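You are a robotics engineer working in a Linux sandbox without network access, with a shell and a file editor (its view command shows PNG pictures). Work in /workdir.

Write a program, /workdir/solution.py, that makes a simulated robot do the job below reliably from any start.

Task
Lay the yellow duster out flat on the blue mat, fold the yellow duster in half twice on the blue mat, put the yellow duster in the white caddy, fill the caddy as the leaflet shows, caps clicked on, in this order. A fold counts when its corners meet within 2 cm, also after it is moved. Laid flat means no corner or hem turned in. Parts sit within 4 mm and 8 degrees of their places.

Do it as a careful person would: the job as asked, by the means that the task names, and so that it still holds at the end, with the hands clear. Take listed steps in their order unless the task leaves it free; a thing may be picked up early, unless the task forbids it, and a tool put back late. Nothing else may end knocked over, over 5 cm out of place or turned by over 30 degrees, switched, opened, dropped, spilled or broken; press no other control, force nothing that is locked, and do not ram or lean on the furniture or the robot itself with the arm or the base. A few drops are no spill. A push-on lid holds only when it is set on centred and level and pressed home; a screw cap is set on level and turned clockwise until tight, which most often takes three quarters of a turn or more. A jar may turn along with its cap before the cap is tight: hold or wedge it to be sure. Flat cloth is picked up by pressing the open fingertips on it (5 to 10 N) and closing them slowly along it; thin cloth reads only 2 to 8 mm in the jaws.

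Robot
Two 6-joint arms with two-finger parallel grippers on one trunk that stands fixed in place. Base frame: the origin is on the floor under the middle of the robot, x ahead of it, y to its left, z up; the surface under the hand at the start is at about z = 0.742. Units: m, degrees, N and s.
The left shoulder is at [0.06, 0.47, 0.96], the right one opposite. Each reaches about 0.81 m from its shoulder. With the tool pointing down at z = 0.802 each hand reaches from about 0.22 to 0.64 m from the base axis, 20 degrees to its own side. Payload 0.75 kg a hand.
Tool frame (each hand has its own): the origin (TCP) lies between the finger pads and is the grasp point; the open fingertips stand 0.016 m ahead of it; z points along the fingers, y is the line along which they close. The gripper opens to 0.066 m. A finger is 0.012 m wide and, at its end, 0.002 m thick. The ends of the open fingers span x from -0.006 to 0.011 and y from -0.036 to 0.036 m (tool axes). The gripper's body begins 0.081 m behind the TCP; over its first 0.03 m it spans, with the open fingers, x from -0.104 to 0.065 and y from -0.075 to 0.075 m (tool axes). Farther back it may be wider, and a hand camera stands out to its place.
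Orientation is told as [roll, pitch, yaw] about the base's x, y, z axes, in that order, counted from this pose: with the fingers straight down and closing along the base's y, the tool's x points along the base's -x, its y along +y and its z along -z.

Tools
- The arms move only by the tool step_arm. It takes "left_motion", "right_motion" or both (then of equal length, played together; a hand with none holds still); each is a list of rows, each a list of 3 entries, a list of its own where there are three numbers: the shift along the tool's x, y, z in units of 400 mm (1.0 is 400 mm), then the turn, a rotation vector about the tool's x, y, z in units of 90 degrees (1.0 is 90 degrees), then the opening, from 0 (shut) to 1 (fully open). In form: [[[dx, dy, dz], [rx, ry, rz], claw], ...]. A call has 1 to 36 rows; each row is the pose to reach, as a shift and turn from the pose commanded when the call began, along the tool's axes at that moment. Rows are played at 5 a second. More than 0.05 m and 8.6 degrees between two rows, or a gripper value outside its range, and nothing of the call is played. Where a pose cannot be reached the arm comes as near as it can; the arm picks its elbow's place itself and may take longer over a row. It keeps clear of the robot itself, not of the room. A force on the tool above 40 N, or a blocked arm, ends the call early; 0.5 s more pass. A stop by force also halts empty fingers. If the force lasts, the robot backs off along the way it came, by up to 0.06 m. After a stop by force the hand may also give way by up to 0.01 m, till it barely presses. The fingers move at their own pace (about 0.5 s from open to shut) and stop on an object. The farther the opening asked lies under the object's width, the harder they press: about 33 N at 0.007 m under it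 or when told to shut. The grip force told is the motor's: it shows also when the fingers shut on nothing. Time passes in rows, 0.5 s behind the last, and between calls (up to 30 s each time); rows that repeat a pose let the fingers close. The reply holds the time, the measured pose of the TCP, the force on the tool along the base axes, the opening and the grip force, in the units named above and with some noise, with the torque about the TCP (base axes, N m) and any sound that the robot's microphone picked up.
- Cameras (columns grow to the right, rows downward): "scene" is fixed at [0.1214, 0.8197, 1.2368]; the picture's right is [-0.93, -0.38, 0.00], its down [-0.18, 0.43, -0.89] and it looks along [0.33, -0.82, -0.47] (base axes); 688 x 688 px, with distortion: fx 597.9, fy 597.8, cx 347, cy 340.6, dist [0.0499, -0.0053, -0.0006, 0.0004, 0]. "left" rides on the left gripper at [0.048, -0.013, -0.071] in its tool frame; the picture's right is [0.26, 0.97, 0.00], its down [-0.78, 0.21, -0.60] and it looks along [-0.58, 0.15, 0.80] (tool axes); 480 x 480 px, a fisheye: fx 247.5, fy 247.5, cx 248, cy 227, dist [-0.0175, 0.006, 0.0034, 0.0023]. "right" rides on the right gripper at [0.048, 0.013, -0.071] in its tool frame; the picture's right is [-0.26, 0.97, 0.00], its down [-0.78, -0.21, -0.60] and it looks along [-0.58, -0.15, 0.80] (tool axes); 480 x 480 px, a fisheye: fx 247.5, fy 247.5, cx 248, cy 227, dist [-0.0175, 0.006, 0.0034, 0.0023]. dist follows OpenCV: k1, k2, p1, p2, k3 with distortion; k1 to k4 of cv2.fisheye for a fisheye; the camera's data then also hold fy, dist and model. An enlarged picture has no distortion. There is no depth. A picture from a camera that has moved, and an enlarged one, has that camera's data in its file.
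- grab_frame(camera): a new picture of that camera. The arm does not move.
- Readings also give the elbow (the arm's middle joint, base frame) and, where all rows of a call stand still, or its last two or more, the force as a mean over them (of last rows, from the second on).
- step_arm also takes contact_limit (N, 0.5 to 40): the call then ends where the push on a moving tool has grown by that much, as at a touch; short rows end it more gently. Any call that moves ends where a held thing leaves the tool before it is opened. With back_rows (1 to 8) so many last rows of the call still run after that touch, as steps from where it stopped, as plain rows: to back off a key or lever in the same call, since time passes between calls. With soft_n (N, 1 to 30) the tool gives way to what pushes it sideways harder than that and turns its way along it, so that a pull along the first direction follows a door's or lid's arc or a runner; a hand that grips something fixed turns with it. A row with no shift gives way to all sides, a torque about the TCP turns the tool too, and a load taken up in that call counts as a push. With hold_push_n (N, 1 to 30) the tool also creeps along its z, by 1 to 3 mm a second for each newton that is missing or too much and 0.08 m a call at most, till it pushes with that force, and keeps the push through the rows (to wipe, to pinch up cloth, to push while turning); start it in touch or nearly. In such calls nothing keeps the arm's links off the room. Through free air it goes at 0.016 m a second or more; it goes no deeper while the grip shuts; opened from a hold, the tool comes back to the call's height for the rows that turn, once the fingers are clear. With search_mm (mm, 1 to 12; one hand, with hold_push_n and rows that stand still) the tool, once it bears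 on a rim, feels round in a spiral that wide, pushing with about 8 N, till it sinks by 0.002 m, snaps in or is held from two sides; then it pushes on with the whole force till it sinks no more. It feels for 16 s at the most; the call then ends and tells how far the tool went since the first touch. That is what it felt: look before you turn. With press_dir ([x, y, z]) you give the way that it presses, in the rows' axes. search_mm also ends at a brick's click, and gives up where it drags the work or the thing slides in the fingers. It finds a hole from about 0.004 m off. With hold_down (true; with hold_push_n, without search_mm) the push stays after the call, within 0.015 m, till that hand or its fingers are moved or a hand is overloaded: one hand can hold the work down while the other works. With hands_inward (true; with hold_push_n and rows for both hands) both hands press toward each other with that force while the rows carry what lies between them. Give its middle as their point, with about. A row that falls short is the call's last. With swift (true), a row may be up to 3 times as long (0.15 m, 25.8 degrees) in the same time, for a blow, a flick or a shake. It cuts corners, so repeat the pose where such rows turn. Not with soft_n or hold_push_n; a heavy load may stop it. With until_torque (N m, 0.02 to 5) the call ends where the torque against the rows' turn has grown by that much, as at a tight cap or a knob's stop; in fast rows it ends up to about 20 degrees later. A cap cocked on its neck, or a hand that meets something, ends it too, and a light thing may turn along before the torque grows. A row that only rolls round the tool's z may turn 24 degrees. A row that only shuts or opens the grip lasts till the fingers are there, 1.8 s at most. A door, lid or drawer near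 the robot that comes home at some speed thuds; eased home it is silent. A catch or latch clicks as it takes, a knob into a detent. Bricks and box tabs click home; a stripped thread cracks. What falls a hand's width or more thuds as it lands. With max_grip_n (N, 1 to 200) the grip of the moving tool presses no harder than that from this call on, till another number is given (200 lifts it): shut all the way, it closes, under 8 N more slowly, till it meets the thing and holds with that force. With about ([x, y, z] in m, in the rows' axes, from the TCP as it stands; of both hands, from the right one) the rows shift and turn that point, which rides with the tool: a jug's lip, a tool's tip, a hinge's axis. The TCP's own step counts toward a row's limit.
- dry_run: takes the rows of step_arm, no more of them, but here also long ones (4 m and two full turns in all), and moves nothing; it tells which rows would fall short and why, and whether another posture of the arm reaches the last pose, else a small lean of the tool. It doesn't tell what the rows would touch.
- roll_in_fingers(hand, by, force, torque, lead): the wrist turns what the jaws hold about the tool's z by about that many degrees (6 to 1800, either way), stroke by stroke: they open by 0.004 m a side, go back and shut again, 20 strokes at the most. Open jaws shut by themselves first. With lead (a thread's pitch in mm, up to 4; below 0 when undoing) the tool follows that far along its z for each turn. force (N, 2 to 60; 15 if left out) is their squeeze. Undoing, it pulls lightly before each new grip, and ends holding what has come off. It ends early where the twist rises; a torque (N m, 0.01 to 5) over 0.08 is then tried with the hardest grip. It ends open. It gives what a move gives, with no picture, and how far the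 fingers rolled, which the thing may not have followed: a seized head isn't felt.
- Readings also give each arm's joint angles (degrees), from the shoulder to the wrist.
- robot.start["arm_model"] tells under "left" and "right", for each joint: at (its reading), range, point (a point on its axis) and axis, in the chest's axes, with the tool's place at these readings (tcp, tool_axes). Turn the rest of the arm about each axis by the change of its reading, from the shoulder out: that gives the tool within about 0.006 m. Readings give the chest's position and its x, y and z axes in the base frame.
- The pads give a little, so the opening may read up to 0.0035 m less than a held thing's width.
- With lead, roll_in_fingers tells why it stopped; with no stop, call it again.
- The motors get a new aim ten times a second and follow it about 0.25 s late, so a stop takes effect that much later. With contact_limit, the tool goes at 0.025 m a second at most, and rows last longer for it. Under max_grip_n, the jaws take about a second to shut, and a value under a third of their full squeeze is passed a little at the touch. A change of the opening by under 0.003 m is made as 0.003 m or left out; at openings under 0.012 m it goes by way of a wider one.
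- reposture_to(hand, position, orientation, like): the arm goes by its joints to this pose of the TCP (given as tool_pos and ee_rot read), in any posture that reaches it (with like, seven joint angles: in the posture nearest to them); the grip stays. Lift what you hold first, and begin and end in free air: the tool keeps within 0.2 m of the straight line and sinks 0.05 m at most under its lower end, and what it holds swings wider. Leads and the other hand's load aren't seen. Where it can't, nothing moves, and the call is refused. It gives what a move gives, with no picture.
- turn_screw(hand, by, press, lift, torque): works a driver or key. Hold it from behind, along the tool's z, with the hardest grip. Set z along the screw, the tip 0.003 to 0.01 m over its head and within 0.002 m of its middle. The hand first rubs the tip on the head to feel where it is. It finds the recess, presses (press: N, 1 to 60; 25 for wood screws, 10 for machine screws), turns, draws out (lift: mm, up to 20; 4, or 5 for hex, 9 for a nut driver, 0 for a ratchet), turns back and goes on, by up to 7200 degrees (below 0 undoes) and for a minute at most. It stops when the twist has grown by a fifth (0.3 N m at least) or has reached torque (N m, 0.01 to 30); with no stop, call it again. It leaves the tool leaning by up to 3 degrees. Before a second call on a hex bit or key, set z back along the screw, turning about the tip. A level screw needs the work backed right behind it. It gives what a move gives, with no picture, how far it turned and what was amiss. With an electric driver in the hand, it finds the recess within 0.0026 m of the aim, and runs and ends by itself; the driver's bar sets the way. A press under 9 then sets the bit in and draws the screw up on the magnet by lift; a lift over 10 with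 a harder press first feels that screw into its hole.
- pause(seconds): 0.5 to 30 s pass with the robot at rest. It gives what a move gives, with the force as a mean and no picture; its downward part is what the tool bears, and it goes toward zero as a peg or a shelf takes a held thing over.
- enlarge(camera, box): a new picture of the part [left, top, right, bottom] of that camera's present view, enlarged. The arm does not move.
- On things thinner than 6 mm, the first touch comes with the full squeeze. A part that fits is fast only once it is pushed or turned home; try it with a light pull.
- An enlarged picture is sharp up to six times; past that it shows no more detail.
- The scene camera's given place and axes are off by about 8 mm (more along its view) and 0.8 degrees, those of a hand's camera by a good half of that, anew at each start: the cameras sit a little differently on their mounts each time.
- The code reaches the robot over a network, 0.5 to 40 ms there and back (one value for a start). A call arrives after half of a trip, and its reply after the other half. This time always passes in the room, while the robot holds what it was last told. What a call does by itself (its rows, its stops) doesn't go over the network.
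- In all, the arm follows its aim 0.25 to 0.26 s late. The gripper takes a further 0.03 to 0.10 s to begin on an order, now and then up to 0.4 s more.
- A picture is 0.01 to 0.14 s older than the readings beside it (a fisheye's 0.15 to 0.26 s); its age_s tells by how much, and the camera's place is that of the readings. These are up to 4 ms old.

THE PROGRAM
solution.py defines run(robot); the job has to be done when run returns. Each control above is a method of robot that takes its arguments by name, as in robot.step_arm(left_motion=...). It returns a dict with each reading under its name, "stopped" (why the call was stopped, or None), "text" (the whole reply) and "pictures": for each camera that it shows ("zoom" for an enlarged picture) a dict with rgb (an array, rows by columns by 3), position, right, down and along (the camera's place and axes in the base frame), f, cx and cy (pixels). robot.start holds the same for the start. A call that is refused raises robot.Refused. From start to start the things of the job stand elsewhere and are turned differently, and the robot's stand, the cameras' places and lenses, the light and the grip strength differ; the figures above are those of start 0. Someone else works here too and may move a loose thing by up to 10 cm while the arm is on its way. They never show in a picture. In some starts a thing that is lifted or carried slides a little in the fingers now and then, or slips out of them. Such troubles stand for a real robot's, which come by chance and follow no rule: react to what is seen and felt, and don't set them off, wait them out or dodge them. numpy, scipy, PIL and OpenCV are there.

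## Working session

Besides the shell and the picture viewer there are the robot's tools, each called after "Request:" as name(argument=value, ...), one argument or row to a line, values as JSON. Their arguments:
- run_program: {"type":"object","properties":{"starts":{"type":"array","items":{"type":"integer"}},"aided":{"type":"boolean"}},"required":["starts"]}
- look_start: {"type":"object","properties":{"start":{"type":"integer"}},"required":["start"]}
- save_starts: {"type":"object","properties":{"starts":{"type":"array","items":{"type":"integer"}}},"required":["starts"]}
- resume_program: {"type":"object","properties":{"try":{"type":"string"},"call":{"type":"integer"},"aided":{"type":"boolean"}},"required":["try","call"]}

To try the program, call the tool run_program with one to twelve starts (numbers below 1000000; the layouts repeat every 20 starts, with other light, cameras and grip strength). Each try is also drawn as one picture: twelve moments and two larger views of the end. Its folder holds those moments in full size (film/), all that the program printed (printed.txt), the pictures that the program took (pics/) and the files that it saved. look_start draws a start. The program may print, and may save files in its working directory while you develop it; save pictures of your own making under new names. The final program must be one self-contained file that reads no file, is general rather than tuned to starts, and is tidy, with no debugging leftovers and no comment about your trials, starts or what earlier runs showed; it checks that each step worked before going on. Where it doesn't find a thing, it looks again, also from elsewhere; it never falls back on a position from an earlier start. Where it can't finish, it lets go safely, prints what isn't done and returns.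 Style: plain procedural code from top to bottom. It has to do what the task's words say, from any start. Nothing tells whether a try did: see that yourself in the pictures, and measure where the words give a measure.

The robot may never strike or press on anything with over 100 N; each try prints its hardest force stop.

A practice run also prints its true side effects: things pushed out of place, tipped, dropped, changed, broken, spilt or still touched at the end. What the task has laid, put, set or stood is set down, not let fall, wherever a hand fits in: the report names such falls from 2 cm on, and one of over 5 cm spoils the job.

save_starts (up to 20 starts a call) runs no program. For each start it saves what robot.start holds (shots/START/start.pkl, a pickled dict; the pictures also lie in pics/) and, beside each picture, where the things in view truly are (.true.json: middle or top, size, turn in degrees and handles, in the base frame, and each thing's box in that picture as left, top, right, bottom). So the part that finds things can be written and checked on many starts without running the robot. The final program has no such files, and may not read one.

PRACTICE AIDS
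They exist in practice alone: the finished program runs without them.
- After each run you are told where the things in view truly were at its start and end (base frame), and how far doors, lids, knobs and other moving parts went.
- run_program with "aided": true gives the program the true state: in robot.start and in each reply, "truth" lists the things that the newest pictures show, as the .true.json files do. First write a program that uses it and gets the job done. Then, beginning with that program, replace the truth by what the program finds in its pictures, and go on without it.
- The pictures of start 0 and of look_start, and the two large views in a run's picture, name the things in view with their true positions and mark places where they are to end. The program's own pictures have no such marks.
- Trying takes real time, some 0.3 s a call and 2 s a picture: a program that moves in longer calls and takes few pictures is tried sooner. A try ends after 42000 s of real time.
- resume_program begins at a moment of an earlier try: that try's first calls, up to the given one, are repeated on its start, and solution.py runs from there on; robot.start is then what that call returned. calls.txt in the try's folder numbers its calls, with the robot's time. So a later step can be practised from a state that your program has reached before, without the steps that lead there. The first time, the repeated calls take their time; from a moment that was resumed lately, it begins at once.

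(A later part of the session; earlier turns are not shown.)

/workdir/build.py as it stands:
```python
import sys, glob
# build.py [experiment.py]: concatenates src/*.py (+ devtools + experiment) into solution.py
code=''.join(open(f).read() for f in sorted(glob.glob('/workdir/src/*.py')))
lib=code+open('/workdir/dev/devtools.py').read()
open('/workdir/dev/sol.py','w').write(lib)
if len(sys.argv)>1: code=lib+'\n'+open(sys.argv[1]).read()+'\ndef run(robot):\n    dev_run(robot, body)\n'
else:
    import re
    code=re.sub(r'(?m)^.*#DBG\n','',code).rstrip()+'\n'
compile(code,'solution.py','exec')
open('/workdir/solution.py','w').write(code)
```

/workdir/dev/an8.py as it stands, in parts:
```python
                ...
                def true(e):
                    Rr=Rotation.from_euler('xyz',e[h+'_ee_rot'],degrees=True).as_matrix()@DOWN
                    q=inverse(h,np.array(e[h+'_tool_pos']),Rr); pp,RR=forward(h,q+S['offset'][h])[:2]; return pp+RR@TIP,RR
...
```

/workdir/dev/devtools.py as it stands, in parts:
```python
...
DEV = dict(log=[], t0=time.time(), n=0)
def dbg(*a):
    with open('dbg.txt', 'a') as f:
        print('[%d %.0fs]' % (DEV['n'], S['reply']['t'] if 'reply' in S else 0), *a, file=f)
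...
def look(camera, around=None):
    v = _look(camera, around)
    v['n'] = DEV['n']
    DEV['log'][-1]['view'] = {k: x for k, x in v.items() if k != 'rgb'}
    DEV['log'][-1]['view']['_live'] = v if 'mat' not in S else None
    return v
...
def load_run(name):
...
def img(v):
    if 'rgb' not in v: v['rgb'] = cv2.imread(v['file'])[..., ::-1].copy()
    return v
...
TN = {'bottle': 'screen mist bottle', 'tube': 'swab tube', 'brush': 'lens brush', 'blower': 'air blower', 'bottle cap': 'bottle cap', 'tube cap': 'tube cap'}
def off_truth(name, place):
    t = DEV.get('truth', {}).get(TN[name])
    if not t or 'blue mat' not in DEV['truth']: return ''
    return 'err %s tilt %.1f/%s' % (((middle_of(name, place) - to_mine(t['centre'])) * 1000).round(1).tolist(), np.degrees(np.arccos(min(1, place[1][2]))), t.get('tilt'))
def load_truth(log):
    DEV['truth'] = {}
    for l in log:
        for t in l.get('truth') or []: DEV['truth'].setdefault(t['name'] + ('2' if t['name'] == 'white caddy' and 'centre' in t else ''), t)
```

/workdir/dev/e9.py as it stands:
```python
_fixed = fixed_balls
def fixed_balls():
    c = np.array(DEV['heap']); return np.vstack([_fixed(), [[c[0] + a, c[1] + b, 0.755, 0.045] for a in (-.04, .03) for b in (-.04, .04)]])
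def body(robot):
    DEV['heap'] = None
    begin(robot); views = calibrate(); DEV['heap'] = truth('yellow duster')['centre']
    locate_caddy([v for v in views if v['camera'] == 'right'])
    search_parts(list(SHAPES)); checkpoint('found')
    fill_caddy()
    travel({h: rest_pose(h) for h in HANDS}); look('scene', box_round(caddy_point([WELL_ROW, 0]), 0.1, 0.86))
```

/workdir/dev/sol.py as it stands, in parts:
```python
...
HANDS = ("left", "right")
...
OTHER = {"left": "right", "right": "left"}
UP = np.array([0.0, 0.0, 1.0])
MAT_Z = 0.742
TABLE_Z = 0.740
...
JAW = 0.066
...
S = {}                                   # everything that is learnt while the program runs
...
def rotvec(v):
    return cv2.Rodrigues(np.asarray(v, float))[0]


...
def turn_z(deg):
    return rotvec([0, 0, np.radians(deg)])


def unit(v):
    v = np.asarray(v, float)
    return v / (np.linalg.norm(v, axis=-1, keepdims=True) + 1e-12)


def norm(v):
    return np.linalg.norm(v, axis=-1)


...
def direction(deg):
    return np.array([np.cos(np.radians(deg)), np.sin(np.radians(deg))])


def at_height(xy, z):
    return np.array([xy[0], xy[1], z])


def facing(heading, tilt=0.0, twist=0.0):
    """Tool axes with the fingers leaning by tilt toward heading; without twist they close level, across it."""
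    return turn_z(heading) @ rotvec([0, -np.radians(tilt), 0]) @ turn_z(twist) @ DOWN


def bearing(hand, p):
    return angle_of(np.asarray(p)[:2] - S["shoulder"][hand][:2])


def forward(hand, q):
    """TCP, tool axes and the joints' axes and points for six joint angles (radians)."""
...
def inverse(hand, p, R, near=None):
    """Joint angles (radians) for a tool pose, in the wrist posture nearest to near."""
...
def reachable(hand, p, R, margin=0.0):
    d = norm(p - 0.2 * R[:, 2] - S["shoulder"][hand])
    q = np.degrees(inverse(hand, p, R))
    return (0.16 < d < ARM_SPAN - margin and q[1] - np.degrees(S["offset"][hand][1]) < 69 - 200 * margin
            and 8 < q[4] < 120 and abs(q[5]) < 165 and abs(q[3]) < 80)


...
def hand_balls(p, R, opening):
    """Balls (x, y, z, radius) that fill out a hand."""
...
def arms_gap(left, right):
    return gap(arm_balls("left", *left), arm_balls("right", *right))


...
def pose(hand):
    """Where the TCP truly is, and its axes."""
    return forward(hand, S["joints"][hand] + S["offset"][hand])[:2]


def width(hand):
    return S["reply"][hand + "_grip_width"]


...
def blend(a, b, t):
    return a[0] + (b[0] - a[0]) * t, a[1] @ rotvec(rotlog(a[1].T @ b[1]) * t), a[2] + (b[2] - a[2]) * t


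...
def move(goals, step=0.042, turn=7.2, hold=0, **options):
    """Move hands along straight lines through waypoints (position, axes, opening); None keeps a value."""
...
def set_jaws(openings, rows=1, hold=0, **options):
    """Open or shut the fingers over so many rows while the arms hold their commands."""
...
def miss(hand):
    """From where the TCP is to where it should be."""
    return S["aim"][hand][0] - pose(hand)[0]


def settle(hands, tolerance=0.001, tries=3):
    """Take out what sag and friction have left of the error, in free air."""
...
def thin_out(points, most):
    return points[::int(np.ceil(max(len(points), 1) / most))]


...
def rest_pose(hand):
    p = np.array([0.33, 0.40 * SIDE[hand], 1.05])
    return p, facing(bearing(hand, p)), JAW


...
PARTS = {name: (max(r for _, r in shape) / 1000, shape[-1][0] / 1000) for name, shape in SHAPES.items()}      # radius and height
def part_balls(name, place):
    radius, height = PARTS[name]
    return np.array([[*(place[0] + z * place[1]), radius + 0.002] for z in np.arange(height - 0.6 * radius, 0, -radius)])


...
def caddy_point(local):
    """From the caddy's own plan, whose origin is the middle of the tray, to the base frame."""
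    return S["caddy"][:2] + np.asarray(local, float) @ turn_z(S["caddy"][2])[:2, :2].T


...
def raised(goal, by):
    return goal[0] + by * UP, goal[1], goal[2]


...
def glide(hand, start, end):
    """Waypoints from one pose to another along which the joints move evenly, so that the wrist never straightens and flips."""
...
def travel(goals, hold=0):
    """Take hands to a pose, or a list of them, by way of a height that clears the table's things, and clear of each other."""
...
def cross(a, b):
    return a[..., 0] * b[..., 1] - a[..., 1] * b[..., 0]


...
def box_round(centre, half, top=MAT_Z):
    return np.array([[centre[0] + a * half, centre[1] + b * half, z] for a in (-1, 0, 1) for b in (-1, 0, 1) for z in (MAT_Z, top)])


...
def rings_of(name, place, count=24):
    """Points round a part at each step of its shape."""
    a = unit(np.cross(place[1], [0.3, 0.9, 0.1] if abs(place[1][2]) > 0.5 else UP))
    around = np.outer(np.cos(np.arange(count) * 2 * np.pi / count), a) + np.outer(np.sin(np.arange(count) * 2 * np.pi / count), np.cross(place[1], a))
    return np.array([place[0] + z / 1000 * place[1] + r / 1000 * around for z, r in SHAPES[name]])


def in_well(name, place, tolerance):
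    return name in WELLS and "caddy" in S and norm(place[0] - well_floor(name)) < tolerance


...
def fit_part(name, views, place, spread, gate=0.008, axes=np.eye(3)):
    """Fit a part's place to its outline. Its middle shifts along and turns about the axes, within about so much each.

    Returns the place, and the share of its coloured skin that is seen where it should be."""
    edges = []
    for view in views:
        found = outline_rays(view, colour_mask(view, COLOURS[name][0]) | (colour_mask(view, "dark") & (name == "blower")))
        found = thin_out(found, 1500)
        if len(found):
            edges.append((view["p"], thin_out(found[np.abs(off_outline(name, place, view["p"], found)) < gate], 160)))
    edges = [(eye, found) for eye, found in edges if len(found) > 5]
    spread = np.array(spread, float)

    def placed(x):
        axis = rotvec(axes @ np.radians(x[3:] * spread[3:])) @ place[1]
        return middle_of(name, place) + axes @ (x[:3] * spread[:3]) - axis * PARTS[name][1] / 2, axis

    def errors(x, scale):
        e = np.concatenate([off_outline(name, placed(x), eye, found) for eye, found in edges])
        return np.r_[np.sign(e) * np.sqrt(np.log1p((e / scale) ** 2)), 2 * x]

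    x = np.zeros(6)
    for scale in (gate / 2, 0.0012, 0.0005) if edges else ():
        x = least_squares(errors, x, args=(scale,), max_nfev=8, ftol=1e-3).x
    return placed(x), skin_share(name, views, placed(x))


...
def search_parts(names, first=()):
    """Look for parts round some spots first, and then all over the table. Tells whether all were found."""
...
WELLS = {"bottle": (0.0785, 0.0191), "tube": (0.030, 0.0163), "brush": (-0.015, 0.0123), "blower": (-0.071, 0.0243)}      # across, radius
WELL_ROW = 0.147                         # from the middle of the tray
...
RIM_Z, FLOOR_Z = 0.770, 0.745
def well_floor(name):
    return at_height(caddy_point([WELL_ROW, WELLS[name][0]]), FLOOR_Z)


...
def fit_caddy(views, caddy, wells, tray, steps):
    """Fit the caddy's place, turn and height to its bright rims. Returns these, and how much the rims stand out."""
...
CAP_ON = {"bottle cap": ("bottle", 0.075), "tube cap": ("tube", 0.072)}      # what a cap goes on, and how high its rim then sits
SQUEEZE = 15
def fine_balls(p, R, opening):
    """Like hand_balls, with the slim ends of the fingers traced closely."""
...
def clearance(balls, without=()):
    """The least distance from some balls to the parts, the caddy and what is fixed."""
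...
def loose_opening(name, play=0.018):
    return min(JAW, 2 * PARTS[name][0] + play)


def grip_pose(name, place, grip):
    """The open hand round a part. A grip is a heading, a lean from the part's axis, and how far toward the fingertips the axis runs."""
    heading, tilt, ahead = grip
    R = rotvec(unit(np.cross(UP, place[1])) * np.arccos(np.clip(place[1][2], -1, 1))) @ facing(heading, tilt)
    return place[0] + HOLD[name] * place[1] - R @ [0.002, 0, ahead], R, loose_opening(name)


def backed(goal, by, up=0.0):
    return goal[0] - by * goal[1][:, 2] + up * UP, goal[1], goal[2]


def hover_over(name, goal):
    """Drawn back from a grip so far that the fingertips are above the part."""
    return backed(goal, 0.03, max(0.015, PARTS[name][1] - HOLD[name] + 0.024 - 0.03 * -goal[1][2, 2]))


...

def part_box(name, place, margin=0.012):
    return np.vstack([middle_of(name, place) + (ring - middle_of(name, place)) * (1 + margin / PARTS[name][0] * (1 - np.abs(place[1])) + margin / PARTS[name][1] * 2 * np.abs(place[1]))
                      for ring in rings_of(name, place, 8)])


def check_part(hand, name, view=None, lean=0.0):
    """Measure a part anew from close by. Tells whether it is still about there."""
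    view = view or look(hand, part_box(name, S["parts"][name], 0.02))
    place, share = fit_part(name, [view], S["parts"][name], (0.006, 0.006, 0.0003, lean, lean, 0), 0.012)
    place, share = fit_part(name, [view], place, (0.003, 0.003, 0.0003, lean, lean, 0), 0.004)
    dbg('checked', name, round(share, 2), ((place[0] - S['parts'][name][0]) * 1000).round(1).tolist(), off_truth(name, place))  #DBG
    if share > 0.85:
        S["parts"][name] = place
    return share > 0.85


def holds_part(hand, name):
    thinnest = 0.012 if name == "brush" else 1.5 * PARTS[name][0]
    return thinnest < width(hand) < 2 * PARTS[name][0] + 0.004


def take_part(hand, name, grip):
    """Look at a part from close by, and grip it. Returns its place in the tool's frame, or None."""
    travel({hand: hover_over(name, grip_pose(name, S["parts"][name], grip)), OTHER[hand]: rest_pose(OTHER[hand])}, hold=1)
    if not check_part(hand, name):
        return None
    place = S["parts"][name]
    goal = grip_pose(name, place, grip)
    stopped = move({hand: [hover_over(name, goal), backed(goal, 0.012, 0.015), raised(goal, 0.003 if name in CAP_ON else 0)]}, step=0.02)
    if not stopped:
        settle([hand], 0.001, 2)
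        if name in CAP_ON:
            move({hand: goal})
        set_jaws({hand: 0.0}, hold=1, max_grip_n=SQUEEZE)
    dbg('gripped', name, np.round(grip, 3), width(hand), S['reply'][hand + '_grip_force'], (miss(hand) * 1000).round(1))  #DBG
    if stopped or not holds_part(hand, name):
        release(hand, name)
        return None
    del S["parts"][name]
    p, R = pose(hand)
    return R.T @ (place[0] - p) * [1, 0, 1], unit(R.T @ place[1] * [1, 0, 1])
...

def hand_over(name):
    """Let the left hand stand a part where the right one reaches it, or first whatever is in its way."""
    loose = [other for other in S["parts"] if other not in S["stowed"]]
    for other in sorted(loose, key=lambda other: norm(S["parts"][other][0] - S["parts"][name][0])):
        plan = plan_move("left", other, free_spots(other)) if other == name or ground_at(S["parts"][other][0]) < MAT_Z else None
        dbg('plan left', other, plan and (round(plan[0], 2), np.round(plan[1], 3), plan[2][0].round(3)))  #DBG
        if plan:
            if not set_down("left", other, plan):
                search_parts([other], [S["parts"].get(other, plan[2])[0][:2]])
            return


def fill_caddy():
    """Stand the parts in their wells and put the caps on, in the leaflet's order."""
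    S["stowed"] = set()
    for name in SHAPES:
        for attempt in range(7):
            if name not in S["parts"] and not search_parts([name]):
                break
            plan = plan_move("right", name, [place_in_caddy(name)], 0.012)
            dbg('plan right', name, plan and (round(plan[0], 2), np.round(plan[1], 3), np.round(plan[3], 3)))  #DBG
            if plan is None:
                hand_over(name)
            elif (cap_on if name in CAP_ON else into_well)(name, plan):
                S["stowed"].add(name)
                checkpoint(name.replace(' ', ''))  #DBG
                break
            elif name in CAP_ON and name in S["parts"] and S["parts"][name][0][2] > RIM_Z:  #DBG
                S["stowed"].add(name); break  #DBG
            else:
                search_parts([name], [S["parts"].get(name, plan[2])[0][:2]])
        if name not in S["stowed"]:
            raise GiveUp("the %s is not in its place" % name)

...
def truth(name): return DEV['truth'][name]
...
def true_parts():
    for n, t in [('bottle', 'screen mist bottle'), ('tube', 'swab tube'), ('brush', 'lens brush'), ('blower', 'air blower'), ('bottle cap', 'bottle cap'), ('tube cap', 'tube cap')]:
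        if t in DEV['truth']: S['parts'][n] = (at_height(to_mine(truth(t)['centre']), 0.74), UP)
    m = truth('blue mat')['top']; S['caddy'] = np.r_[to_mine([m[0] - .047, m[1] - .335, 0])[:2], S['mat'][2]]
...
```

```bash
cd /workdir && python3 - <<'E'
def sub(f,a,b,n=1):
    s=open(f).read(); assert s.count(a)>=1,(f,a); open(f,'w').write(s.replace(a,b) if n==0 else s.replace(a,b,n))
sub('src/k_partsee.py','''        found = thin_out(found, 1500)
''','''        found = thin_out(found, 1500)
        if in_well(name, place, 0.015):
            at_rim = view["p"] + found * ((RIM_Z - view["p"][2]) / found[:, 2:])
            found = found[norm(at_rim[:, :2] - well_floor(name)[:2]) > WELLS[name][1] + 0.003]
''')
s=open('src/l_partdo.py').read()
i=s.index('def part_box('); j=s.index('def hand_over(')
new='''def part_box(name, place, margin=0.012):
    """Points round a part, with a margin."""
    ends = [place[0], place[0] + PARTS[name][1] * place[1]]
    return np.array([end + (PARTS[name][0] + margin) * step for end in ends for step in np.vstack([np.eye(3), -np.eye(3)])])


def refit(name, views, place, spread, axes=np.eye(3)):
    """Fit a part in two rounds. Returns its place, or None if it is not about there."""
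    for gate, scale in ((0.012, 1.0), (0.004, 0.5)):
        place, share = fit_part(name, views, place, scale * np.array(spread), gate, axes)
    dbg('refit', name, len(views), round(share, 2), off_truth(name, place))  #DBG
    return place if share > 0.8 else None


def check_part(hand, name):
    """Measure a standing part anew from close by. Tells whether it is still about there."""
    place = refit(name, [look(hand, part_box(name, S["parts"][name], 0.02))], S["parts"][name], (0.006, 0.006, 0.0003, 0, 0, 0))
    S["parts"][name] = place or S["parts"][name]
    return place is not None


def holds_part(hand, name):
    thinnest = 0.012 if name == "brush" else 1.5 * PARTS[name][0]
    return thinnest < width(hand) < 2 * PARTS[name][0] + 0.004


def take_part(hand, name, grip):
    """Look at a part from close by, and grip it. Returns its place in the tool's frame, or None."""
    travel({hand: hover_over(name, grip_pose(name, S["parts"][name], grip)), OTHER[hand]: rest_pose(OTHER[hand])}, hold=1)
    if not check_part(hand, name):
        return None
    place = S["parts"][name]
    goal = grip_pose(name, place, grip)
    stopped = move({hand: [hover_over(name, goal), backed(goal, 0.012, 0.015), raised(goal, 0.003 if name in CAP_ON else 0)]}, step=0.02)
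    if not stopped:
        settle([hand], 0.001, 2)
        if name in CAP_ON:
            move({hand: goal})
        set_jaws({hand: 0.0}, hold=1, max_grip_n=SQUEEZE)
    dbg('gripped', name, np.round(grip, 3), width(hand), S['reply'][hand + '_grip_force'], (miss(hand) * 1000).round(1))  #DBG
    if stopped or not holds_part(hand, name):
        release(hand, name)
        return None
    del S["parts"][name]
    p, R = pose(hand)
    return R.T @ (place[0] - p) * [1, 0, 1], unit(R.T @ place[1] * [1, 0, 1])


def release(hand, name, play=0.018):
    """Open the fingers slowly, and draw them back from a part."""
    S["aim"][hand] = (*S["aim"][hand][:2], width(hand))
    set_jaws({hand: max(width(hand) + 0.004, loose_opening(name, play))}, rows=2)
    move({hand: [backed(S["aim"][hand], 0.012, 0.015), hover_over(name, S["aim"][hand])]}, step=0.02, hold=1)


def held_place(held, tool):
    return tool[0] + tool[1] @ held[0], tool[1] @ held[1]


def pose_for(held, place, R):
    """The pose, with axes near R, in which a held part has some place."""
    axis = R @ held[1]
    R = rotvec(unit(np.cross(axis, place[1])) * np.arccos(np.clip(axis @ place[1], -1, 1))) @ R
    return place[0] - R @ held[0], R, 0.0


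def low_way(hand, name, held, goal):
    """Waypoints that take a held part to a pose, as low as clears everything, so that it comes to no harm if it slips."""
    start, ways = S["aim"][hand], []
    turns = [end[0][:2] + radius * direction(a) for end in (start, goal) for radius in (0.07, 0.13) for a in range(0, 360, 45)]
    for height in (0.014, 0.042, 0.07, 0.1, 0.135):
        first, last = [raised(end, max(0.0, TABLE_Z + height - held_place(held, end)[0][2])) for end in (start, goal)]
        for xy in [(first[0][:2] + last[0][:2]) / 2] + turns:
            legs = norm(xy - first[0][:2]), norm(xy - last[0][:2])
            turn = blend(first, last, legs[0] / (sum(legs) + 1e-6))
            turn = at_height(xy, turn[0][2] + TABLE_Z + height - held_place(held, turn)[0][2]), *turn[1:]
            ways.append((height + 0.2 * sum(legs) + 0.1 * legs[1] * (last[0][2] > turn[0][2] + 0.01), [first, turn, last]))

    def room(tool):
        return clearance(np.vstack([part_balls(name, held_place(held, tool)), fine_balls(*tool[:2], width(hand))]))

    least = min(room(start), room(goal)) - 0.001
    for _, way in sorted(ways, key=lambda way: way[0]):
        passed = [blend(a, b, t) for a, b in zip(way, way[1:]) for t in np.linspace(1, 0, int(norm(a[0] - b[0]) / 0.015) + 2)]
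        if all(reachable(hand, *tool[:2]) and room(tool) > min(0.012, least + 0.15 * min(norm(tool[0] - start[0]), norm(tool[0] - goal[0])))
               for tool in passed):
            dbg('carry', [(held_place(held, w)[0] - [0, 0, TABLE_Z]).round(3).tolist() for w in way])  #DBG
            return way + [goal]
    dbg('carry high')  #DBG
    return [first] + glide(hand, first, last) + [goal]


def carry_part(hand, name, held, goal):
    """Take a held part to a pose. Tells whether it is still held; if not, notes where it was lost."""
    for attempt in range(3):
        stopped = move({hand: low_way(hand, name, held, goal)}, step=0.025, hold=1)
        if not stopped or not holds_part(hand, name):
            break
    S["last seen"][name] = held_place(held, pose(hand))[0][:2]
    return not stopped and holds_part(hand, name)


def measure_held(hand, name, held, views):
    """How a part sits in the fingers now, or None if it is not there."""
    p, R = views[0]["tool"]
    place = refit(name, views, held_place(held, (p, R)), (0.005, 0.001 * len(views), 0.005, 1.5, 10, 1.5), R)
    if place is None or not holds_part(hand, name):
        return None
    dbg('held', name, ((R.T @ (place[0] - p) - held[0]) * 1000).round(1).tolist(), np.degrees(R.T @ place[1] - held[1]).round(1).tolist(), width(hand))  #DBG
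    return R.T @ (place[0] - p), R.T @ place[1]


def free_spots(name):
    """Places on the mat, away from the other parts, the best for handing over first."""
    others = [place[0][:2] for other, place in S["parts"].items() if other != name] + [np.zeros(2)]
    spots = [S["mat"][:2] + [x, y] for x in np.arange(-0.17, 0.16, 0.035) for y in np.arange(-0.17, 0.18, 0.035)]
    reach = max(0.56, min(norm(caddy_point([WELL_ROW, 0.08]) - S["shoulder"]["right"][:2]), 0.66))
    spots = [xy for xy in spots if norm(others - xy).min() > 0.09 and abs(norm(xy - S["shoulder"]["right"][:2]) - reach) < 0.05]
    return [(at_height(xy, MAT_Z), UP) for xy in sorted(spots, key=lambda xy: norm(xy - S["parts"][name][0][:2]))]


def set_down(hand, name, plan):
    """Take a part and stand it somewhere else. Tells whether it stands there."""
    _, taking, target, putting = plan
    held = take_part(hand, name, taking)
    if held is None:
        return False
    R = grip_pose(name, target, putting)[1]
    if carry_part(hand, name, held, raised(pose_for(held, target, R), 0.012)):
        held = measure_held(hand, name, held, [look(hand, part_box(name, held_place(held, pose(hand))))]) or held
        goal = pose_for(held, target, R)
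        move({hand: [raised(goal, 0.012), raised(goal, 0.006)]}, step=0.01)
        settle([hand], 0.001, 1)
        move({hand: raised(goal, -0.003)}, step=0.004)
        dbg('stood', (miss(hand) * 1000).round(1))  #DBG
        S["parts"][name] = target
    release(hand, name)
    return name in S["parts"] and check_part(hand, name)


def place_in_caddy(name):
    if name in CAP_ON:
        foot, axis = S["parts"][CAP_ON[name][0]]
        return foot + CAP_ON[name][1] * axis, axis
    return well_floor(name), UP


def side_pose(target):
    """A pose from which the left hand sees a point beside the right one, across that one's own view."""
    heading = bearing("left", target)
    for distance in np.arange(0.17, 0.6, 0.02):
        R = facing(heading, 45)
        p = target - distance * at_height(direction(heading), -0.4)
        if reachable("left", p, R, 0.01) and arms_gap((p, R, JAW), S["aim"]["right"]) > 0.05 and clearance(hand_balls(p, R, JAW)) > 0.02:
            return p, R, JAW
    return rest_pose("left")


def well_in_view(name, view):
    """The place of a well's floor as this picture shows it, or None."""
    caddy, _ = fit_caddy([view], S["caddy"], WELLS, False, (0.0015, 0.001, 0.0005))
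    caddy, score = fit_caddy([view], caddy, [name], False, (0.0004, 0.0002))
    foot = at_height(caddy[:2] + turn_z(caddy[2])[:2, :2] @ [WELL_ROW, WELLS[name][0]], caddy[3] - RIM_Z + FLOOR_Z)
    dbg('well', name, view['camera'], round(score, 1), ((foot - well_floor(name)) * 1000).round(1).tolist())  #DBG
    return (foot, UP) if score > 2 else None


def sight(name, held):
    """Look at the part in the right hand, and at what it goes into or onto, with both hands' cameras.

    Returns how it is held and the place it has to go to; each is None if it is not seen."""
    place = held_place(held, pose("right"))
    below = CAP_ON[name][0] if name in CAP_ON else None
    box = np.vstack([part_box(name, place), part_box(below, S["parts"][below]) if below else box_round(well_floor(name), 0.045, RIM_Z)])
    views = [look(hand, box) for hand in ("right", "left")]
    if below:
        S["parts"][name] = place
        found = [refit(below, [view], S["parts"][below], (0.004, 0.004, 0.002, 1, 1, 0)) for view in views]
        del S["parts"][name]
    else:
        found = [well_in_view(name, view) for view in views]
    if found[0] is not None and found[1] is not None:
        mark = CAP_ON[name][1] if below else 0
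        views[1]["p"] = views[1]["p"] + found[0][0] - found[1][0] + mark * (found[0][1] - found[1][1])
    else:
        views.pop()
    if below and found[0] is not None:
        found[0] = found[0][0] + CAP_ON[name][1] * found[0][1], UP
    return measure_held("right", name, held, views), found[0]


def line_up(name, held, R, height):
    """Bring the held part to so high over its place. Returns how it is held and the pose at its place, or None."""
    for attempt in range(4):
        held, target = sight(name, held)
        if held is None or target is None:
            return None
        goal = pose_for(held, target, R)
        off = held_place(held, pose("right"))[0] - target[0] - height * UP
        dbg('line', (off * 1000).round(1).tolist(), 'truly', true_off(name))  #DBG
        if attempt and norm(off[:2]) < 0.0012 and abs(off[2]) < 0.003:
            break
        if attempt == 0:
            move({"right": [raised(goal, height + 0.006), raised(goal, height)]}, step=0.006)
        else:
            move({"right": raised(goal, height)})
        settle(["right"], 0.0008, 3)
    return held, goal


def bring(name, plan, height):
    """Take a part to so high over its place in the caddy. Returns how it is held and the pose at its place, or None."""
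    _, taking, target, putting = plan
    held = take_part("right", name, taking)
    if held is None:
        return None
    R = grip_pose(name, target, putting)[1]
    if carry_part("right", name, held, raised(pose_for(held, target, R), height + 0.011)):
        travel({"left": side_pose(target[0] + height * UP)}, hold=1)
        found = line_up(name, held, R, height)
        if found:
            return found
    dbg('LOST')  #DBG
    release("right", name)
    return None


def into_well(name, plan):
    """Take a part and stand it in its well. Tells whether it stands there."""
    depth = RIM_Z - FLOOR_Z
    found = bring(name, plan, depth + 0.004)
    for attempt in range(4):
        if found is None:
            return False
        held, goal = found
        move({"right": raised(goal, depth - 0.008)}, step=0.004)
        dbg('entered', (miss('right') * 1000).round(1), S['reply']['right_force'], true_off(name))  #DBG
        held, target = sight(name, held)
        if held and target and held_place(held, pose("right"))[0][2] < target[0][2] + depth - 0.003:
            move({"right": raised(pose_for(held, target, goal[1]), -0.002)}, step=0.006)
            dbg('bottomed', (miss('right') * 1000).round(1), true_off(name))  #DBG
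            break
        move({"right": raised(goal, depth + 0.015)}, step=0.01, hold=1)
        found = line_up(name, held or found[0], goal[1], depth + 0.004)
    S["parts"][name] = place_in_caddy(name)
    release("right", name, 0.012)
    return check_part("right", name) and in_well(name, S["parts"][name], 0.008)


def clicked():
    return "click" in S["reply"]["text"]


def cap_on(name, plan):
    """Take a cap and press it on. Tells whether it clicked."""
    below, height = CAP_ON[name]
    found = bring(name, plan, PARTS[below][1] - height + 0.004)
    if found is None:
        return False
    held, goal = found
    move({"right": raised(goal, 0.003)}, step=0.004)
    done = False
    for z in (0.0, -0.003, -0.006, -0.009, -0.012, -0.016):
        dbg('pushed', z, (miss('right') * 1000).round(1), S['reply']['right_force'], width('right'), true_off(name), [l for l in S['reply']['text'].split('\\n') if ': [' not in l and 'grip' not in l][1:])  #DBG
        done = clicked()
        if done or move({"right": raised(goal, z)}, step=0.003):
            break
    move({"right": raised(goal, 0.0)})
    S["parts"][name] = place_in_caddy(name)
    release("right", name, 0.012)
    for h in HANDS: look(h, part_box(name, S["parts"][name], 0.02))  #DBG
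    dbg('capped', done, true_off(name))  #DBG
    return done


'''
s=s[:i]+new+s[j:]
s=s.replace('search_parts([other], [S["parts"].get(other, plan[2])[0][:2]])','search_parts([other], [last_seen(other)])').replace('search_parts([name], [S["parts"].get(name, plan[2])[0][:2]])','search_parts([name], [last_seen(name)])')
s=s.replace('def hand_over(','''def last_seen(name):
    return S["parts"][name][0][:2] if name in S["parts"] else S["last seen"][name]


def hand_over(''').replace('    S["stowed"] = set()\n','    S["stowed"], S["last seen"] = set(), {}\n')
open('src/l_partdo.py','w').write(s)
E
cat >> dev/devtools.py <<'E'
def true_off(name):
    T = DEV.get('truth', {}); t = T.get(TN[name])
    if not t: return ''
    if name in CAP_ON:
        b = CAP_ON[name][0]; ref = np.array(T[TN[b]]['centre']) + [0, 0, CAP_ON[name][1] - PARTS[b][1] / 2 + PARTS[name][1] / 2]
    else:
        if 'white caddy' not in T: return ''
        ref = np.array(T['white caddy']['top']) + [WELL_ROW, WELLS[name][0], PARTS[name][1] / 2]
    return ((np.array(t['centre']) - ref) * 1000).round(1).tolist(), t.get('tilt')
E
python3 build.py dev/e9.py && cat > dev/p7.py <<'E'
import sys; sys.path.insert(0,'/workdir/dev')
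from sol import *
import sol
sol.dbg=print
for run,n in (('030_start2406',59),('030_start2314',None),('030_start2201',None)):
    log,vs=load_run(run)
    if n is None: n=[int(l.split()[0][1:]) for l in open('/workdir/runs/%s/dbg.txt'%run) if 'checked bottle' in l][3]
    load_truth([l for l in log if l['n']<=n][::-1]); v=img([v for v in vs if v['n']==n][0])
    print(n, refit('bottle',[v],(well_floor('bottle'),UP),(0.006,0.006,0.0003,0,0,0)))
E
python3 dev/p7.py; cat dev/mock.py | head -40
```

```text
refit bottle 1 0.98 err [-0.7, 0.6, 0.6] tilt 0.0/0
59 (array([ 0.6204, -0.2917,  0.7451]), array([0., 0., 1.]))
refit bottle 1 0.93 err [-0.0, 0.8, 0.6] tilt 0.0/0
77 (array([ 0.5613, -0.3527,  0.7451]), array([0., 0., 1.]))
refit bottle 1 0.93 err [-1.0, 1.5, 0.5] tilt 0.0/0
55 (array([ 0.6642, -0.1436,  0.745 ]), array([0., 0., 1.]))
# kinematic stand-in for checking code paths offline: python3 dev/mock.py
import sys; sys.path.insert(0,'/workdir/dev')
import sol
from sol import *
def mock(mat):
    log,vs=load_run('006_start4'); S['mat']=np.array([*mat,0.]); S['caddy']=S['mat']+[-.047,-.335,0]; S['parts']={}
    for h in HANDS: S['offset'][h]*=0
    def send(rows,**o):
        n=len(next(iter(rows.values()))); S['reply']['t']+=0.5+0.2*n
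        for i in range(n):
            for h,r in rows.items():
                p,R,op=r[i]; q=inverse(h,p,R,S['joints'][h]); q=q+sag(h,q)-FRICTION*S['lead'][h]
                if np.abs(q-S['joints'][h]).max()>0.6: print('   JUMP',h,np.degrees(S['joints'][h]).round(),np.degrees(q).round())
                S['joints'][h]=q; S['command'][h]=(p,R); S['reply'][h+'_grip_width']=max(op,0.002); S['reply'][h+'_grip_force']=30
                if norm(forward(h,inverse(h,p,R))[0]-p)>0.002: print('   UNREACH',h,p)
            g=arms_gap(*[(*pose(h),width(h)) for h in HANDS]); S['ming']=min(S.get('ming',1),g)
    global pinch
    if not hasattr(sol,'_p'): sol._p=sol.pinch
    def pinch(g): print('  ',[(h[0],int(np.degrees(np.arccos(-v[1][2,2]))),int(yaw_of(v[1])),round(np.degrees(v[1][2,1]))) for h,v in g.items()]); return sol._p(g)
    sol.pinch=pinch; sol.send=send; sol.look=lambda *a:None; sol.tcloth=lambda *a:None
    sol.dbg=lambda *a: print('  ',*a) if a[0] in('short','lean','put') else None
def fake(corners):
    c=np.array(corners,float); return dict(corners=c,centre=c.mean(0))
def rect(c,a,b): return fake([c+[-a,b],c+[-a,-b],c+[a,-b],c+[a,b]])
def step(name,f,*a):
    travel({h:survey_pose(h,work_centre()) for h in HANDS}); t=S['reply']['t']; S['ming']=1
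    r=f(*a); print(name,bool(r),'t %.1f gap %.3f'%(S['reply']['t']-t,S['ming']))
if __name__=='__main__':
  V.update(turn=45,mid=0.045,grip=15,inset=0.017,slack=0.008,skew=0,roll=4,outside=0.006)
  for mat in [(.466,-.09),(.466,.01),(.466,.11),(.516,.01),(.566,.11),(.566,-.04)]:
    mock(mat); print('MAT',mat); c=work_centre(); sq=rect(c,.15,.15)
    step('away',lambda:pinch(near_corner_poses(sq,.022)) and (spread_away() or 1))
    step('toward',lambda:pinch(near_corner_poses(sq,.017)) and (spread_toward() or 1))
    step('fold1',first_fold,sq); y=grip_of('left')[0][1]; s=np.sign(y); x=mat[0]-.218+.165
    for V['second'],V['skew'] in (('two',0),('hang',0),('hang',35)): step('fold2'+V['second'],second_fold,rect(np.array([x,y-s*.072]),.15,.072))
    x=max(mat[0]-.218+.03,.35)
    for V['put'] in ('stack','closed','edge'): step('put'+V['put'],put_away,rect(np.array([x+.075,y-s*.072]),.075,.072),np.array([x+.15,y-s*.145]))
```

```bash
cd /workdir && cat dev/m5.py | head -20; cat > dev/m6.py <<'E'
import sys; sys.path.insert(0,'/workdir/dev')
import sol
from sol import *
import glob
def mockparts(k):
    log,vs=load_run('030_start2406'); f=glob.glob('/workdir/shots/%d/**/*.true.json'%k,recursive=True)
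    DEV['truth']={}
    for g in f:
        j=json.load(open(g)); j=j if isinstance(j,list) else j.get('things',j)
        for t in j: DEV['truth'].setdefault(t['name']+('2' if t['name']=='white caddy' and 'centre' in t else ''),t)
    S['mat']=np.r_[truth('blue mat')['top'][:2],0]; S['parts']={}; true_parts(); S['adrift']=set()
    for h in HANDS: S['offset'][h]*=0; S['aim'][h]=rest_pose(h); S['joints'][h]=inverse(h,*rest_pose(h)[:2]); S['command'][h]=rest_pose(h)[:2]
    S['reply']['t']=0; S['ming']=1
    def send(rows,**o):
        n=len(next(iter(rows.values()))); S['reply']['t']+=0.5+0.2*n
        for i in range(n):
            for h,r in rows.items():
                p,R,op=r[i]; S['command'][h]=(p,R); q=inverse(h,p,R,S['joints'][h])
                if np.abs(q-S['joints'][h]).max()>0.6: print('   JUMP',h,np.degrees(S['joints'][h]).round(),np.degrees(q).round())
                if norm(forward(h,q)[0]-p)>0.002: print('   UNREACH',h,p)
                S['joints'][h]=q; S['reply'][h+'_grip_width']=op if op>0.001 else 2*PARTS[DEV['name']][0]-0.002
            S['ming']=min(S['ming'],arms_gap(*[(*pose(h),width(h)) for h in HANDS]))
    sol.send=send; sol.command_for=lambda h,q: forward(h,q)[:2]; sol.look=lambda h,*a:dict(tool=pose(h),p=np.zeros(3),camera=h)
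    def refit(name,views,place,*a): DEV['name']=name; return place
    sol.refit=refit; sol.well_in_view=lambda n,v:(well_floor(n),UP); sol.checkpoint=lambda *a:None; sol.clicked=lambda:True
    sol.true_off=lambda n:''; out=[]
    sol.dbg=lambda *a: out.append('high' if a[0]=='carry high' else '%d'%(1000*a[1][1][2])) if a[0].startswith('carry') else None
    sp=side_pose
    def side(t): g=sp(t); out.append('(%.2f)'%norm(g[0]-t)); return g
    sol.side_pose=side; t=time.time()
    if len(S['parts'])<6: print(k,'missing'); return
    fill_caddy(); print(k,'cpu %.0f sim %.0f gap %.3f'%(time.time()-t,S['reply']['t'],S['ming']),' '.join(out)); sol.side_pose=sp
for k in sys.argv[1:]: mockparts(int(k))
E
python3 dev/m6.py 0 1 6 14
```

```text
import sys,json,glob; sys.path.insert(0,'/workdir/dev')
import sol
from sol import *
log,vs=load_run('027_start1301')
for h in HANDS: S['offset'][h]*=0
for s in map(int,sys.argv[1:]):
    T={}
    for f in glob.glob(f'/workdir/shots/{s}/pics/*.true.json'):
        for t in json.load(open(f))['things']: T[t['name']]=t
    S['mat']=np.r_[T['blue mat']['top'][:2],0]; S['caddy']=S['mat']+[-.047,-.335,0]; S['parts']={n:(at_height(T[t]['centre'],.74),UP) for n,t in TN.items()}; S['stowed']=set(); out=[]; t0=time.time()
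    for name in SHAPES:
        for a in range(7):
            p=plan_move('right',name,[place_in_caddy(name)],.012)
            if p: out.append('R %s c%.1f t%d h%d/%d'%(name[:2]+name[-2:],p[0],p[1][1],p[1][0],p[3][0])); S['parts'][name]=p[2]; S['stowed'].add(name); break
            for o in sorted([o for o in S['parts'] if o not in S['stowed']],key=lambda o:norm(S['parts'][o][0]-S['parts'][name][0])):
                p=plan_move('left',o,free_spots(o)) if o==name or ground_at(S['parts'][o][0])<MAT_Z else None
                if p: out.append('L %s c%.1f t%d%s'%(o[:2]+o[-2:],p[0],p[1][1],'!' if p[1][2]>.01 else '')); S['parts'][o]=p[2]; break
        else: out.append('FAIL '+name); break
    print(s,'%.0fs'%(time.time()-t0),' | '.join(out),flush=True)
0 cpu 6 sim 216 gap 0.071 42 70 (0.18) 14 70 (0.23) 14 70 (0.27) 14 70 (0.31) 14 135 (0.18) 14 135 (0.23)
1 cpu 5 sim 221 gap 0.059 14 70 (0.18) 14 70 (0.20) 14 70 (0.25) 14 70 (0.29) 14 135 (0.18) 14 135 (0.20)
6 cpu 7 sim 219 gap 0.128 42 70 (0.25) 14 70 (0.29) 14 70 (0.33) 14 70 (0.40) 14 135 (0.27) 14 135 (0.31)
14 cpu 7 sim 218 gap 0.147 14 70 (0.27) 70 70 (0.31) 14 70 (0.36) 14 70 (0.42) 14 135 (0.29) 14 135 (0.33)
```

```bash
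cd /workdir && python3 - <<'E'
def sub(f,a,b,n=1):
    s=open(f).read(); assert s.count(a)>=1,(f,a); open(f,'w').write(s.replace(a,b) if n==0 else s.replace(a,b,n))
f='src/l_partdo.py'
sub(f,'(0.014, 0.042, 0.07, 0.1, 0.135)','(0.014, 0.045, 0.07, 0.1, 0.135)')
sub(f,'''            ways.append((height + 0.2 * sum(legs) + 0.1 * legs[1] * (last[0][2] > turn[0][2] + 0.01), [first, turn, last]))''',
'''            climb = max(0.0, last[0][2] - turn[0][2])
            ways.append((height + 0.2 * sum(legs) + 2 * climb * legs[1], [first, turn, raised(turn, climb), last]))''')
sub(f,'''        return clearance(np.vstack([part_balls(name, held_place(held, tool)), fine_balls(*tool[:2], width(hand))]))''',
'''        skin = rings_of(name, held_place(held, tool), 8).reshape(-1, 3)
        return clearance(np.vstack([np.c_[skin, np.zeros(len(skin))], fine_balls(*tool[:2], width(hand))]))''')
E
python3 build.py dev/e9.py; python3 dev/m6.py 0 1 6 14 18
```

```text
0 cpu 4 sim 215 gap 0.071 45 14 (0.18) 14 45 (0.23) 14 45 (0.27) 14 45 (0.31) 14 14 (0.18) 14 45 (0.23)
1 cpu 3 sim 219 gap 0.059 14 14 (0.18) 14 45 (0.20) 14 14 (0.25) 14 45 (0.29) 14 14 (0.18) 14 45 (0.20)
6 cpu 5 sim 216 gap 0.128 45 14 (0.25) 14 45 (0.29) 14 45 (0.33) 14 45 (0.40) 14 14 (0.27) 14 45 (0.31)
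14 cpu 5 sim 217 gap 0.147 14 14 (0.27) 45 45 (0.31) 14 45 (0.36) 14 45 (0.42) 14 14 (0.29) 14 45 (0.33)
18 cpu 4 sim 214 gap 0.069 45 14 (0.18) 14 45 (0.20) 14 45 (0.25) 14 45 (0.29) 14 14 (0.18) 14 45 (0.20)
```

Request:
run_program(
  starts=[2100,2201,2314,2406],
  aided=true,
)

```text
start 2100: the program ran to its end; ended at 236 s after 200 calls; force stops 0; side effects: none; picture: runs/031_start2100/film.png
truly, at the start (base frame, m): yellow duster middle [0.327, 0.369, 0.758], its own corners [[0.385, 0.414, 0.741], [0.435, 0.328, 0.741], [0.224, 0.361, 0.745], [0.305, 0.459, 0.746]], 26% lying open; blue mat top [0.466, 0.01, 0.742], turned -90.0 degrees; white caddy top [0.419, -0.325, 0.745], turned -90.0 degrees; screen mist bottle middle [0.575, 0.375, 0.79], turned 123.0 degrees; swab tube middle [0.727, 0.25, 0.781], turned -96.0 degrees; lens brush middle [0.638, 0.394, 0.783], turned -24.0 degrees; air blower middle [0.509, 0.355, 0.797], turned -179.0 degrees; bottle cap middle [0.666, 0.273, 0.755], turned -170.0 degrees; tube cap middle [0.523, 0.292, 0.747], turned -34.0 degrees; white caddy middle [0.456, -0.325, 0.755], turned -90.0 degrees
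truly, at the end (base frame, m): yellow duster middle [0.327, 0.369, 0.758], its own corners [[0.385, 0.414, 0.741], [0.435, 0.328, 0.741], [0.224, 0.361, 0.745], [0.305, 0.459, 0.746]], 26% lying open; blue mat top [0.466, 0.01, 0.742], turned -90.0 degrees; white caddy top [0.412, -0.329, 0.745], turned -90.0 degrees; screen mist bottle middle [0.702, -0.307, 0.756], turned 164.0 degrees; swab tube middle [0.727, 0.25, 0.781], turned -96.0 degrees; lens brush middle [0.638, 0.394, 0.783], turned -24.0 degrees; air blower middle [0.509, 0.355, 0.797], turned -179.0 degrees; bottle cap middle [0.666, 0.273, 0.755], turned -170.0 degrees; tube cap middle [0.523, 0.292, 0.747], turned -34.0 degrees; green plug middle [0.312, -0.52, 0.745], turned -90.0 degrees; white caddy middle [0.449, -0.329, 0.755], turned -90.0 degrees; orange plug middle [0.315, -0.565, 0.744], turned -90.0 degrees; green lead middle [0.446, -0.52, 0.742]; orange lead middle [0.446, -0.565, 0.742]; yellow plug middle [0.314, -0.61, 0.745], turned -90.0 degrees; yellow lead middle [0.446, -0.61, 0.742]
<run_path>.GiveUp: the bottle is not in its place

start 2201: the program ran to its end; ended at 226 s after 181 calls; force stops 0; side effects: none; picture: runs/031_start2201/film.png
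truly, at the start (base frame, m): yellow duster middle [0.426, 0.451, 0.761], its own corners [[0.469, 0.486, 0.741], [0.521, 0.429, 0.743], [0.393, 0.472, 0.794], [0.363, 0.538, 0.742]], 19% lying open; blue mat top [0.566, 0.11, 0.742], turned -90.0 degrees; white caddy top [0.519, -0.225, 0.745], turned -90.0 degrees; screen mist bottle middle [0.572, 0.397, 0.79], turned 58.0 degrees; swab tube middle [0.649, 0.429, 0.781], turned -156.0 degrees; lens brush middle [0.647, 0.492, 0.783], turned -173.0 degrees; air blower middle [0.758, 0.528, 0.797], turned -164.0 degrees; bottle cap middle [0.671, 0.367, 0.755], turned 152.0 degrees; tube cap middle [0.742, 0.429, 0.747], turned -61.0 degrees; white caddy middle [0.556, -0.225, 0.755], turned -90.0 degrees
truly, at the end (base frame, m): yellow duster middle [0.426, 0.451, 0.761], its own corners [[0.469, 0.486, 0.741], [0.521, 0.429, 0.743], [0.393, 0.472, 0.794], [0.363, 0.538, 0.742]], 19% lying open; blue mat top [0.566, 0.11, 0.742], turned -90.0 degrees; white caddy top [0.519, -0.225, 0.745], turned -90.0 degrees; screen mist bottle middle [0.667, -0.147, 0.795], turned -10.0 degrees; swab tube middle [0.438, -0.217, 0.758], turned -4.0 degrees; lens brush middle [0.647, 0.492, 0.783], turned -173.0 degrees; air blower middle [0.758, 0.528, 0.797], turned -164.0 degrees; bottle cap middle [0.671, 0.367, 0.755], turned 152.0 degrees; tube cap middle [0.742, 0.429, 0.747], turned -61.0 degrees; green plug middle [0.412, -0.42, 0.745], turned -90.0 degrees; orange plug middle [0.414, -0.465, 0.744], turned -90.0 degrees; yellow plug middle [0.414, -0.51, 0.745], turned -90.0 degrees; green lead middle [0.546, -0.421, 0.742]; orange lead middle [0.546, -0.465, 0.742]; yellow lead middle [0.546, -0.51, 0.742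]; white caddy middle [0.556, -0.225, 0.755], turned -90.0 degrees
<run_path>.GiveUp: the tube is not in its place

start 2314: the program ran to its end; ended at 204 s after 148 calls; force stops 0; side effects: none; picture: runs/031_start2314/film.png
truly, at the start (base frame, m): yellow duster middle [0.344, 0.231, 0.762], its own corners [[0.392, 0.272, 0.741], [0.441, 0.188, 0.741], [0.317, 0.243, 0.795], [0.328, 0.332, 0.741]], 21% lying open; blue mat top [0.466, -0.09, 0.742], turned -90.0 degrees; white caddy top [0.419, -0.425, 0.745], turned -90.0 degrees; screen mist bottle middle [0.552, 0.344, 0.79], turned -71.0 degrees; swab tube middle [0.777, 0.228, 0.781], turned 135.0 degrees; lens brush middle [0.6, 0.192, 0.783], turned -119.0 degrees; air blower middle [0.486, 0.246, 0.797], turned -171.0 degrees; bottle cap middle [0.696, 0.239, 0.755], turned -151.0 degrees; tube cap middle [0.609, 0.275, 0.747], turned -159.0 degrees
truly, at the end (base frame, m): yellow duster middle [0.344, 0.231, 0.762], its own corners [[0.392, 0.272, 0.741], [0.441, 0.188, 0.741], [0.317, 0.243, 0.795], [0.328, 0.332, 0.741]], 21% lying open; blue mat top [0.466, -0.09, 0.742], turned -90.0 degrees; white caddy top [0.419, -0.425, 0.745], turned -90.0 degrees; screen mist bottle middle [0.566, -0.347, 0.795], turned -163.0 degrees; swab tube middle [0.777, 0.228, 0.781], turned 135.0 degrees; lens brush middle [0.6, 0.192, 0.783], turned -119.0 degrees; air blower middle [0.486, 0.246, 0.797], turned -171.0 degrees; bottle cap middle [0.696, 0.239, 0.755], turned -151.0 degrees; tube cap middle [0.609, 0.275, 0.747], turned -159.0 degrees; white caddy middle [0.456, -0.425, 0.755], turned -90.0 degrees; green plug middle [0.312, -0.62, 0.745], turned -90.0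 degrees; green lead middle [0.446, -0.621, 0.742]; orange plug middle [0.314, -0.665, 0.744], turned -90.0 degrees; orange lead middle [0.446, -0.665, 0.742]; yellow plug middle [0.314, -0.71, 0.745], turned -90.0 degrees; green plug middle [0.58, -0.62, 0.745], turned -90.0 degrees
<run_path>.GiveUp: the bottle is not in its place

start 2406: the program ran to its end; ended at 171 s after 119 calls; force stops 0; side effects: none; picture: runs/031_start2406/film.png
truly, at the start (base frame, m): yellow duster middle [0.377, 0.298, 0.763], its own corners [[0.417, 0.361, 0.741], [0.469, 0.269, 0.741], [0.351, 0.322, 0.791], [0.288, 0.343, 0.741]], 20% lying open; blue mat top [0.516, -0.04, 0.742], turned -90.0 degrees; white caddy top [0.469, -0.375, 0.745], turned -90.0 degrees; screen mist bottle middle [0.701, 0.258, 0.79], turned -175.0 degrees; swab tube middle [0.556, 0.229, 0.781], turned -33.0 degrees; lens brush middle [0.522, 0.295, 0.783], turned -158.0 degrees; air blower middle [0.624, 0.235, 0.797], turned -145.0 degrees; bottle cap middle [0.701, 0.357, 0.755], turned 58.0 degrees; tube cap middle [0.592, 0.299, 0.747], turned -160.0 degrees; white caddy middle [0.506, -0.375, 0.755], turned -90.0 degrees
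truly, at the end (base frame, m): yellow duster middle [0.377, 0.298, 0.763], its own corners [[0.417, 0.361, 0.741], [0.469, 0.269, 0.741], [0.351, 0.322, 0.791], [0.288, 0.343, 0.741]], 20% lying open; blue mat top [0.516, -0.04, 0.742], turned -90.0 degrees; white caddy top [0.469, -0.375, 0.745], turned -90.0 degrees; screen mist bottle middle [0.616, -0.297, 0.795], turned 167.0 degrees; swab tube middle [0.556, 0.229, 0.781], turned -33.0 degrees; lens brush middle [0.522, 0.295, 0.783], turned -158.0 degrees; air blower middle [0.624, 0.235, 0.797], turned -145.0 degrees; bottle cap middle [0.701, 0.357, 0.755], turned 58.0 degrees; tube cap middle [0.592, 0.299, 0.747], turned -160.0 degrees; green plug middle [0.362, -0.57, 0.745], turned -90.0 degrees; white caddy middle [0.506, -0.375, 0.755], turned -90.0 degrees; orange plug middle [0.365, -0.615, 0.744], turned -90.0 degrees; green lead middle [0.496, -0.57, 0.742]; yellow plug middle [0.364, -0.66, 0.745], turned -90.0 degrees; orange lead middle [0.496, -0.615, 0.742]; yellow lead middle [0.496, -0.66, 0.742]
<run_path>.GiveUp: the bottle is not in its place
```

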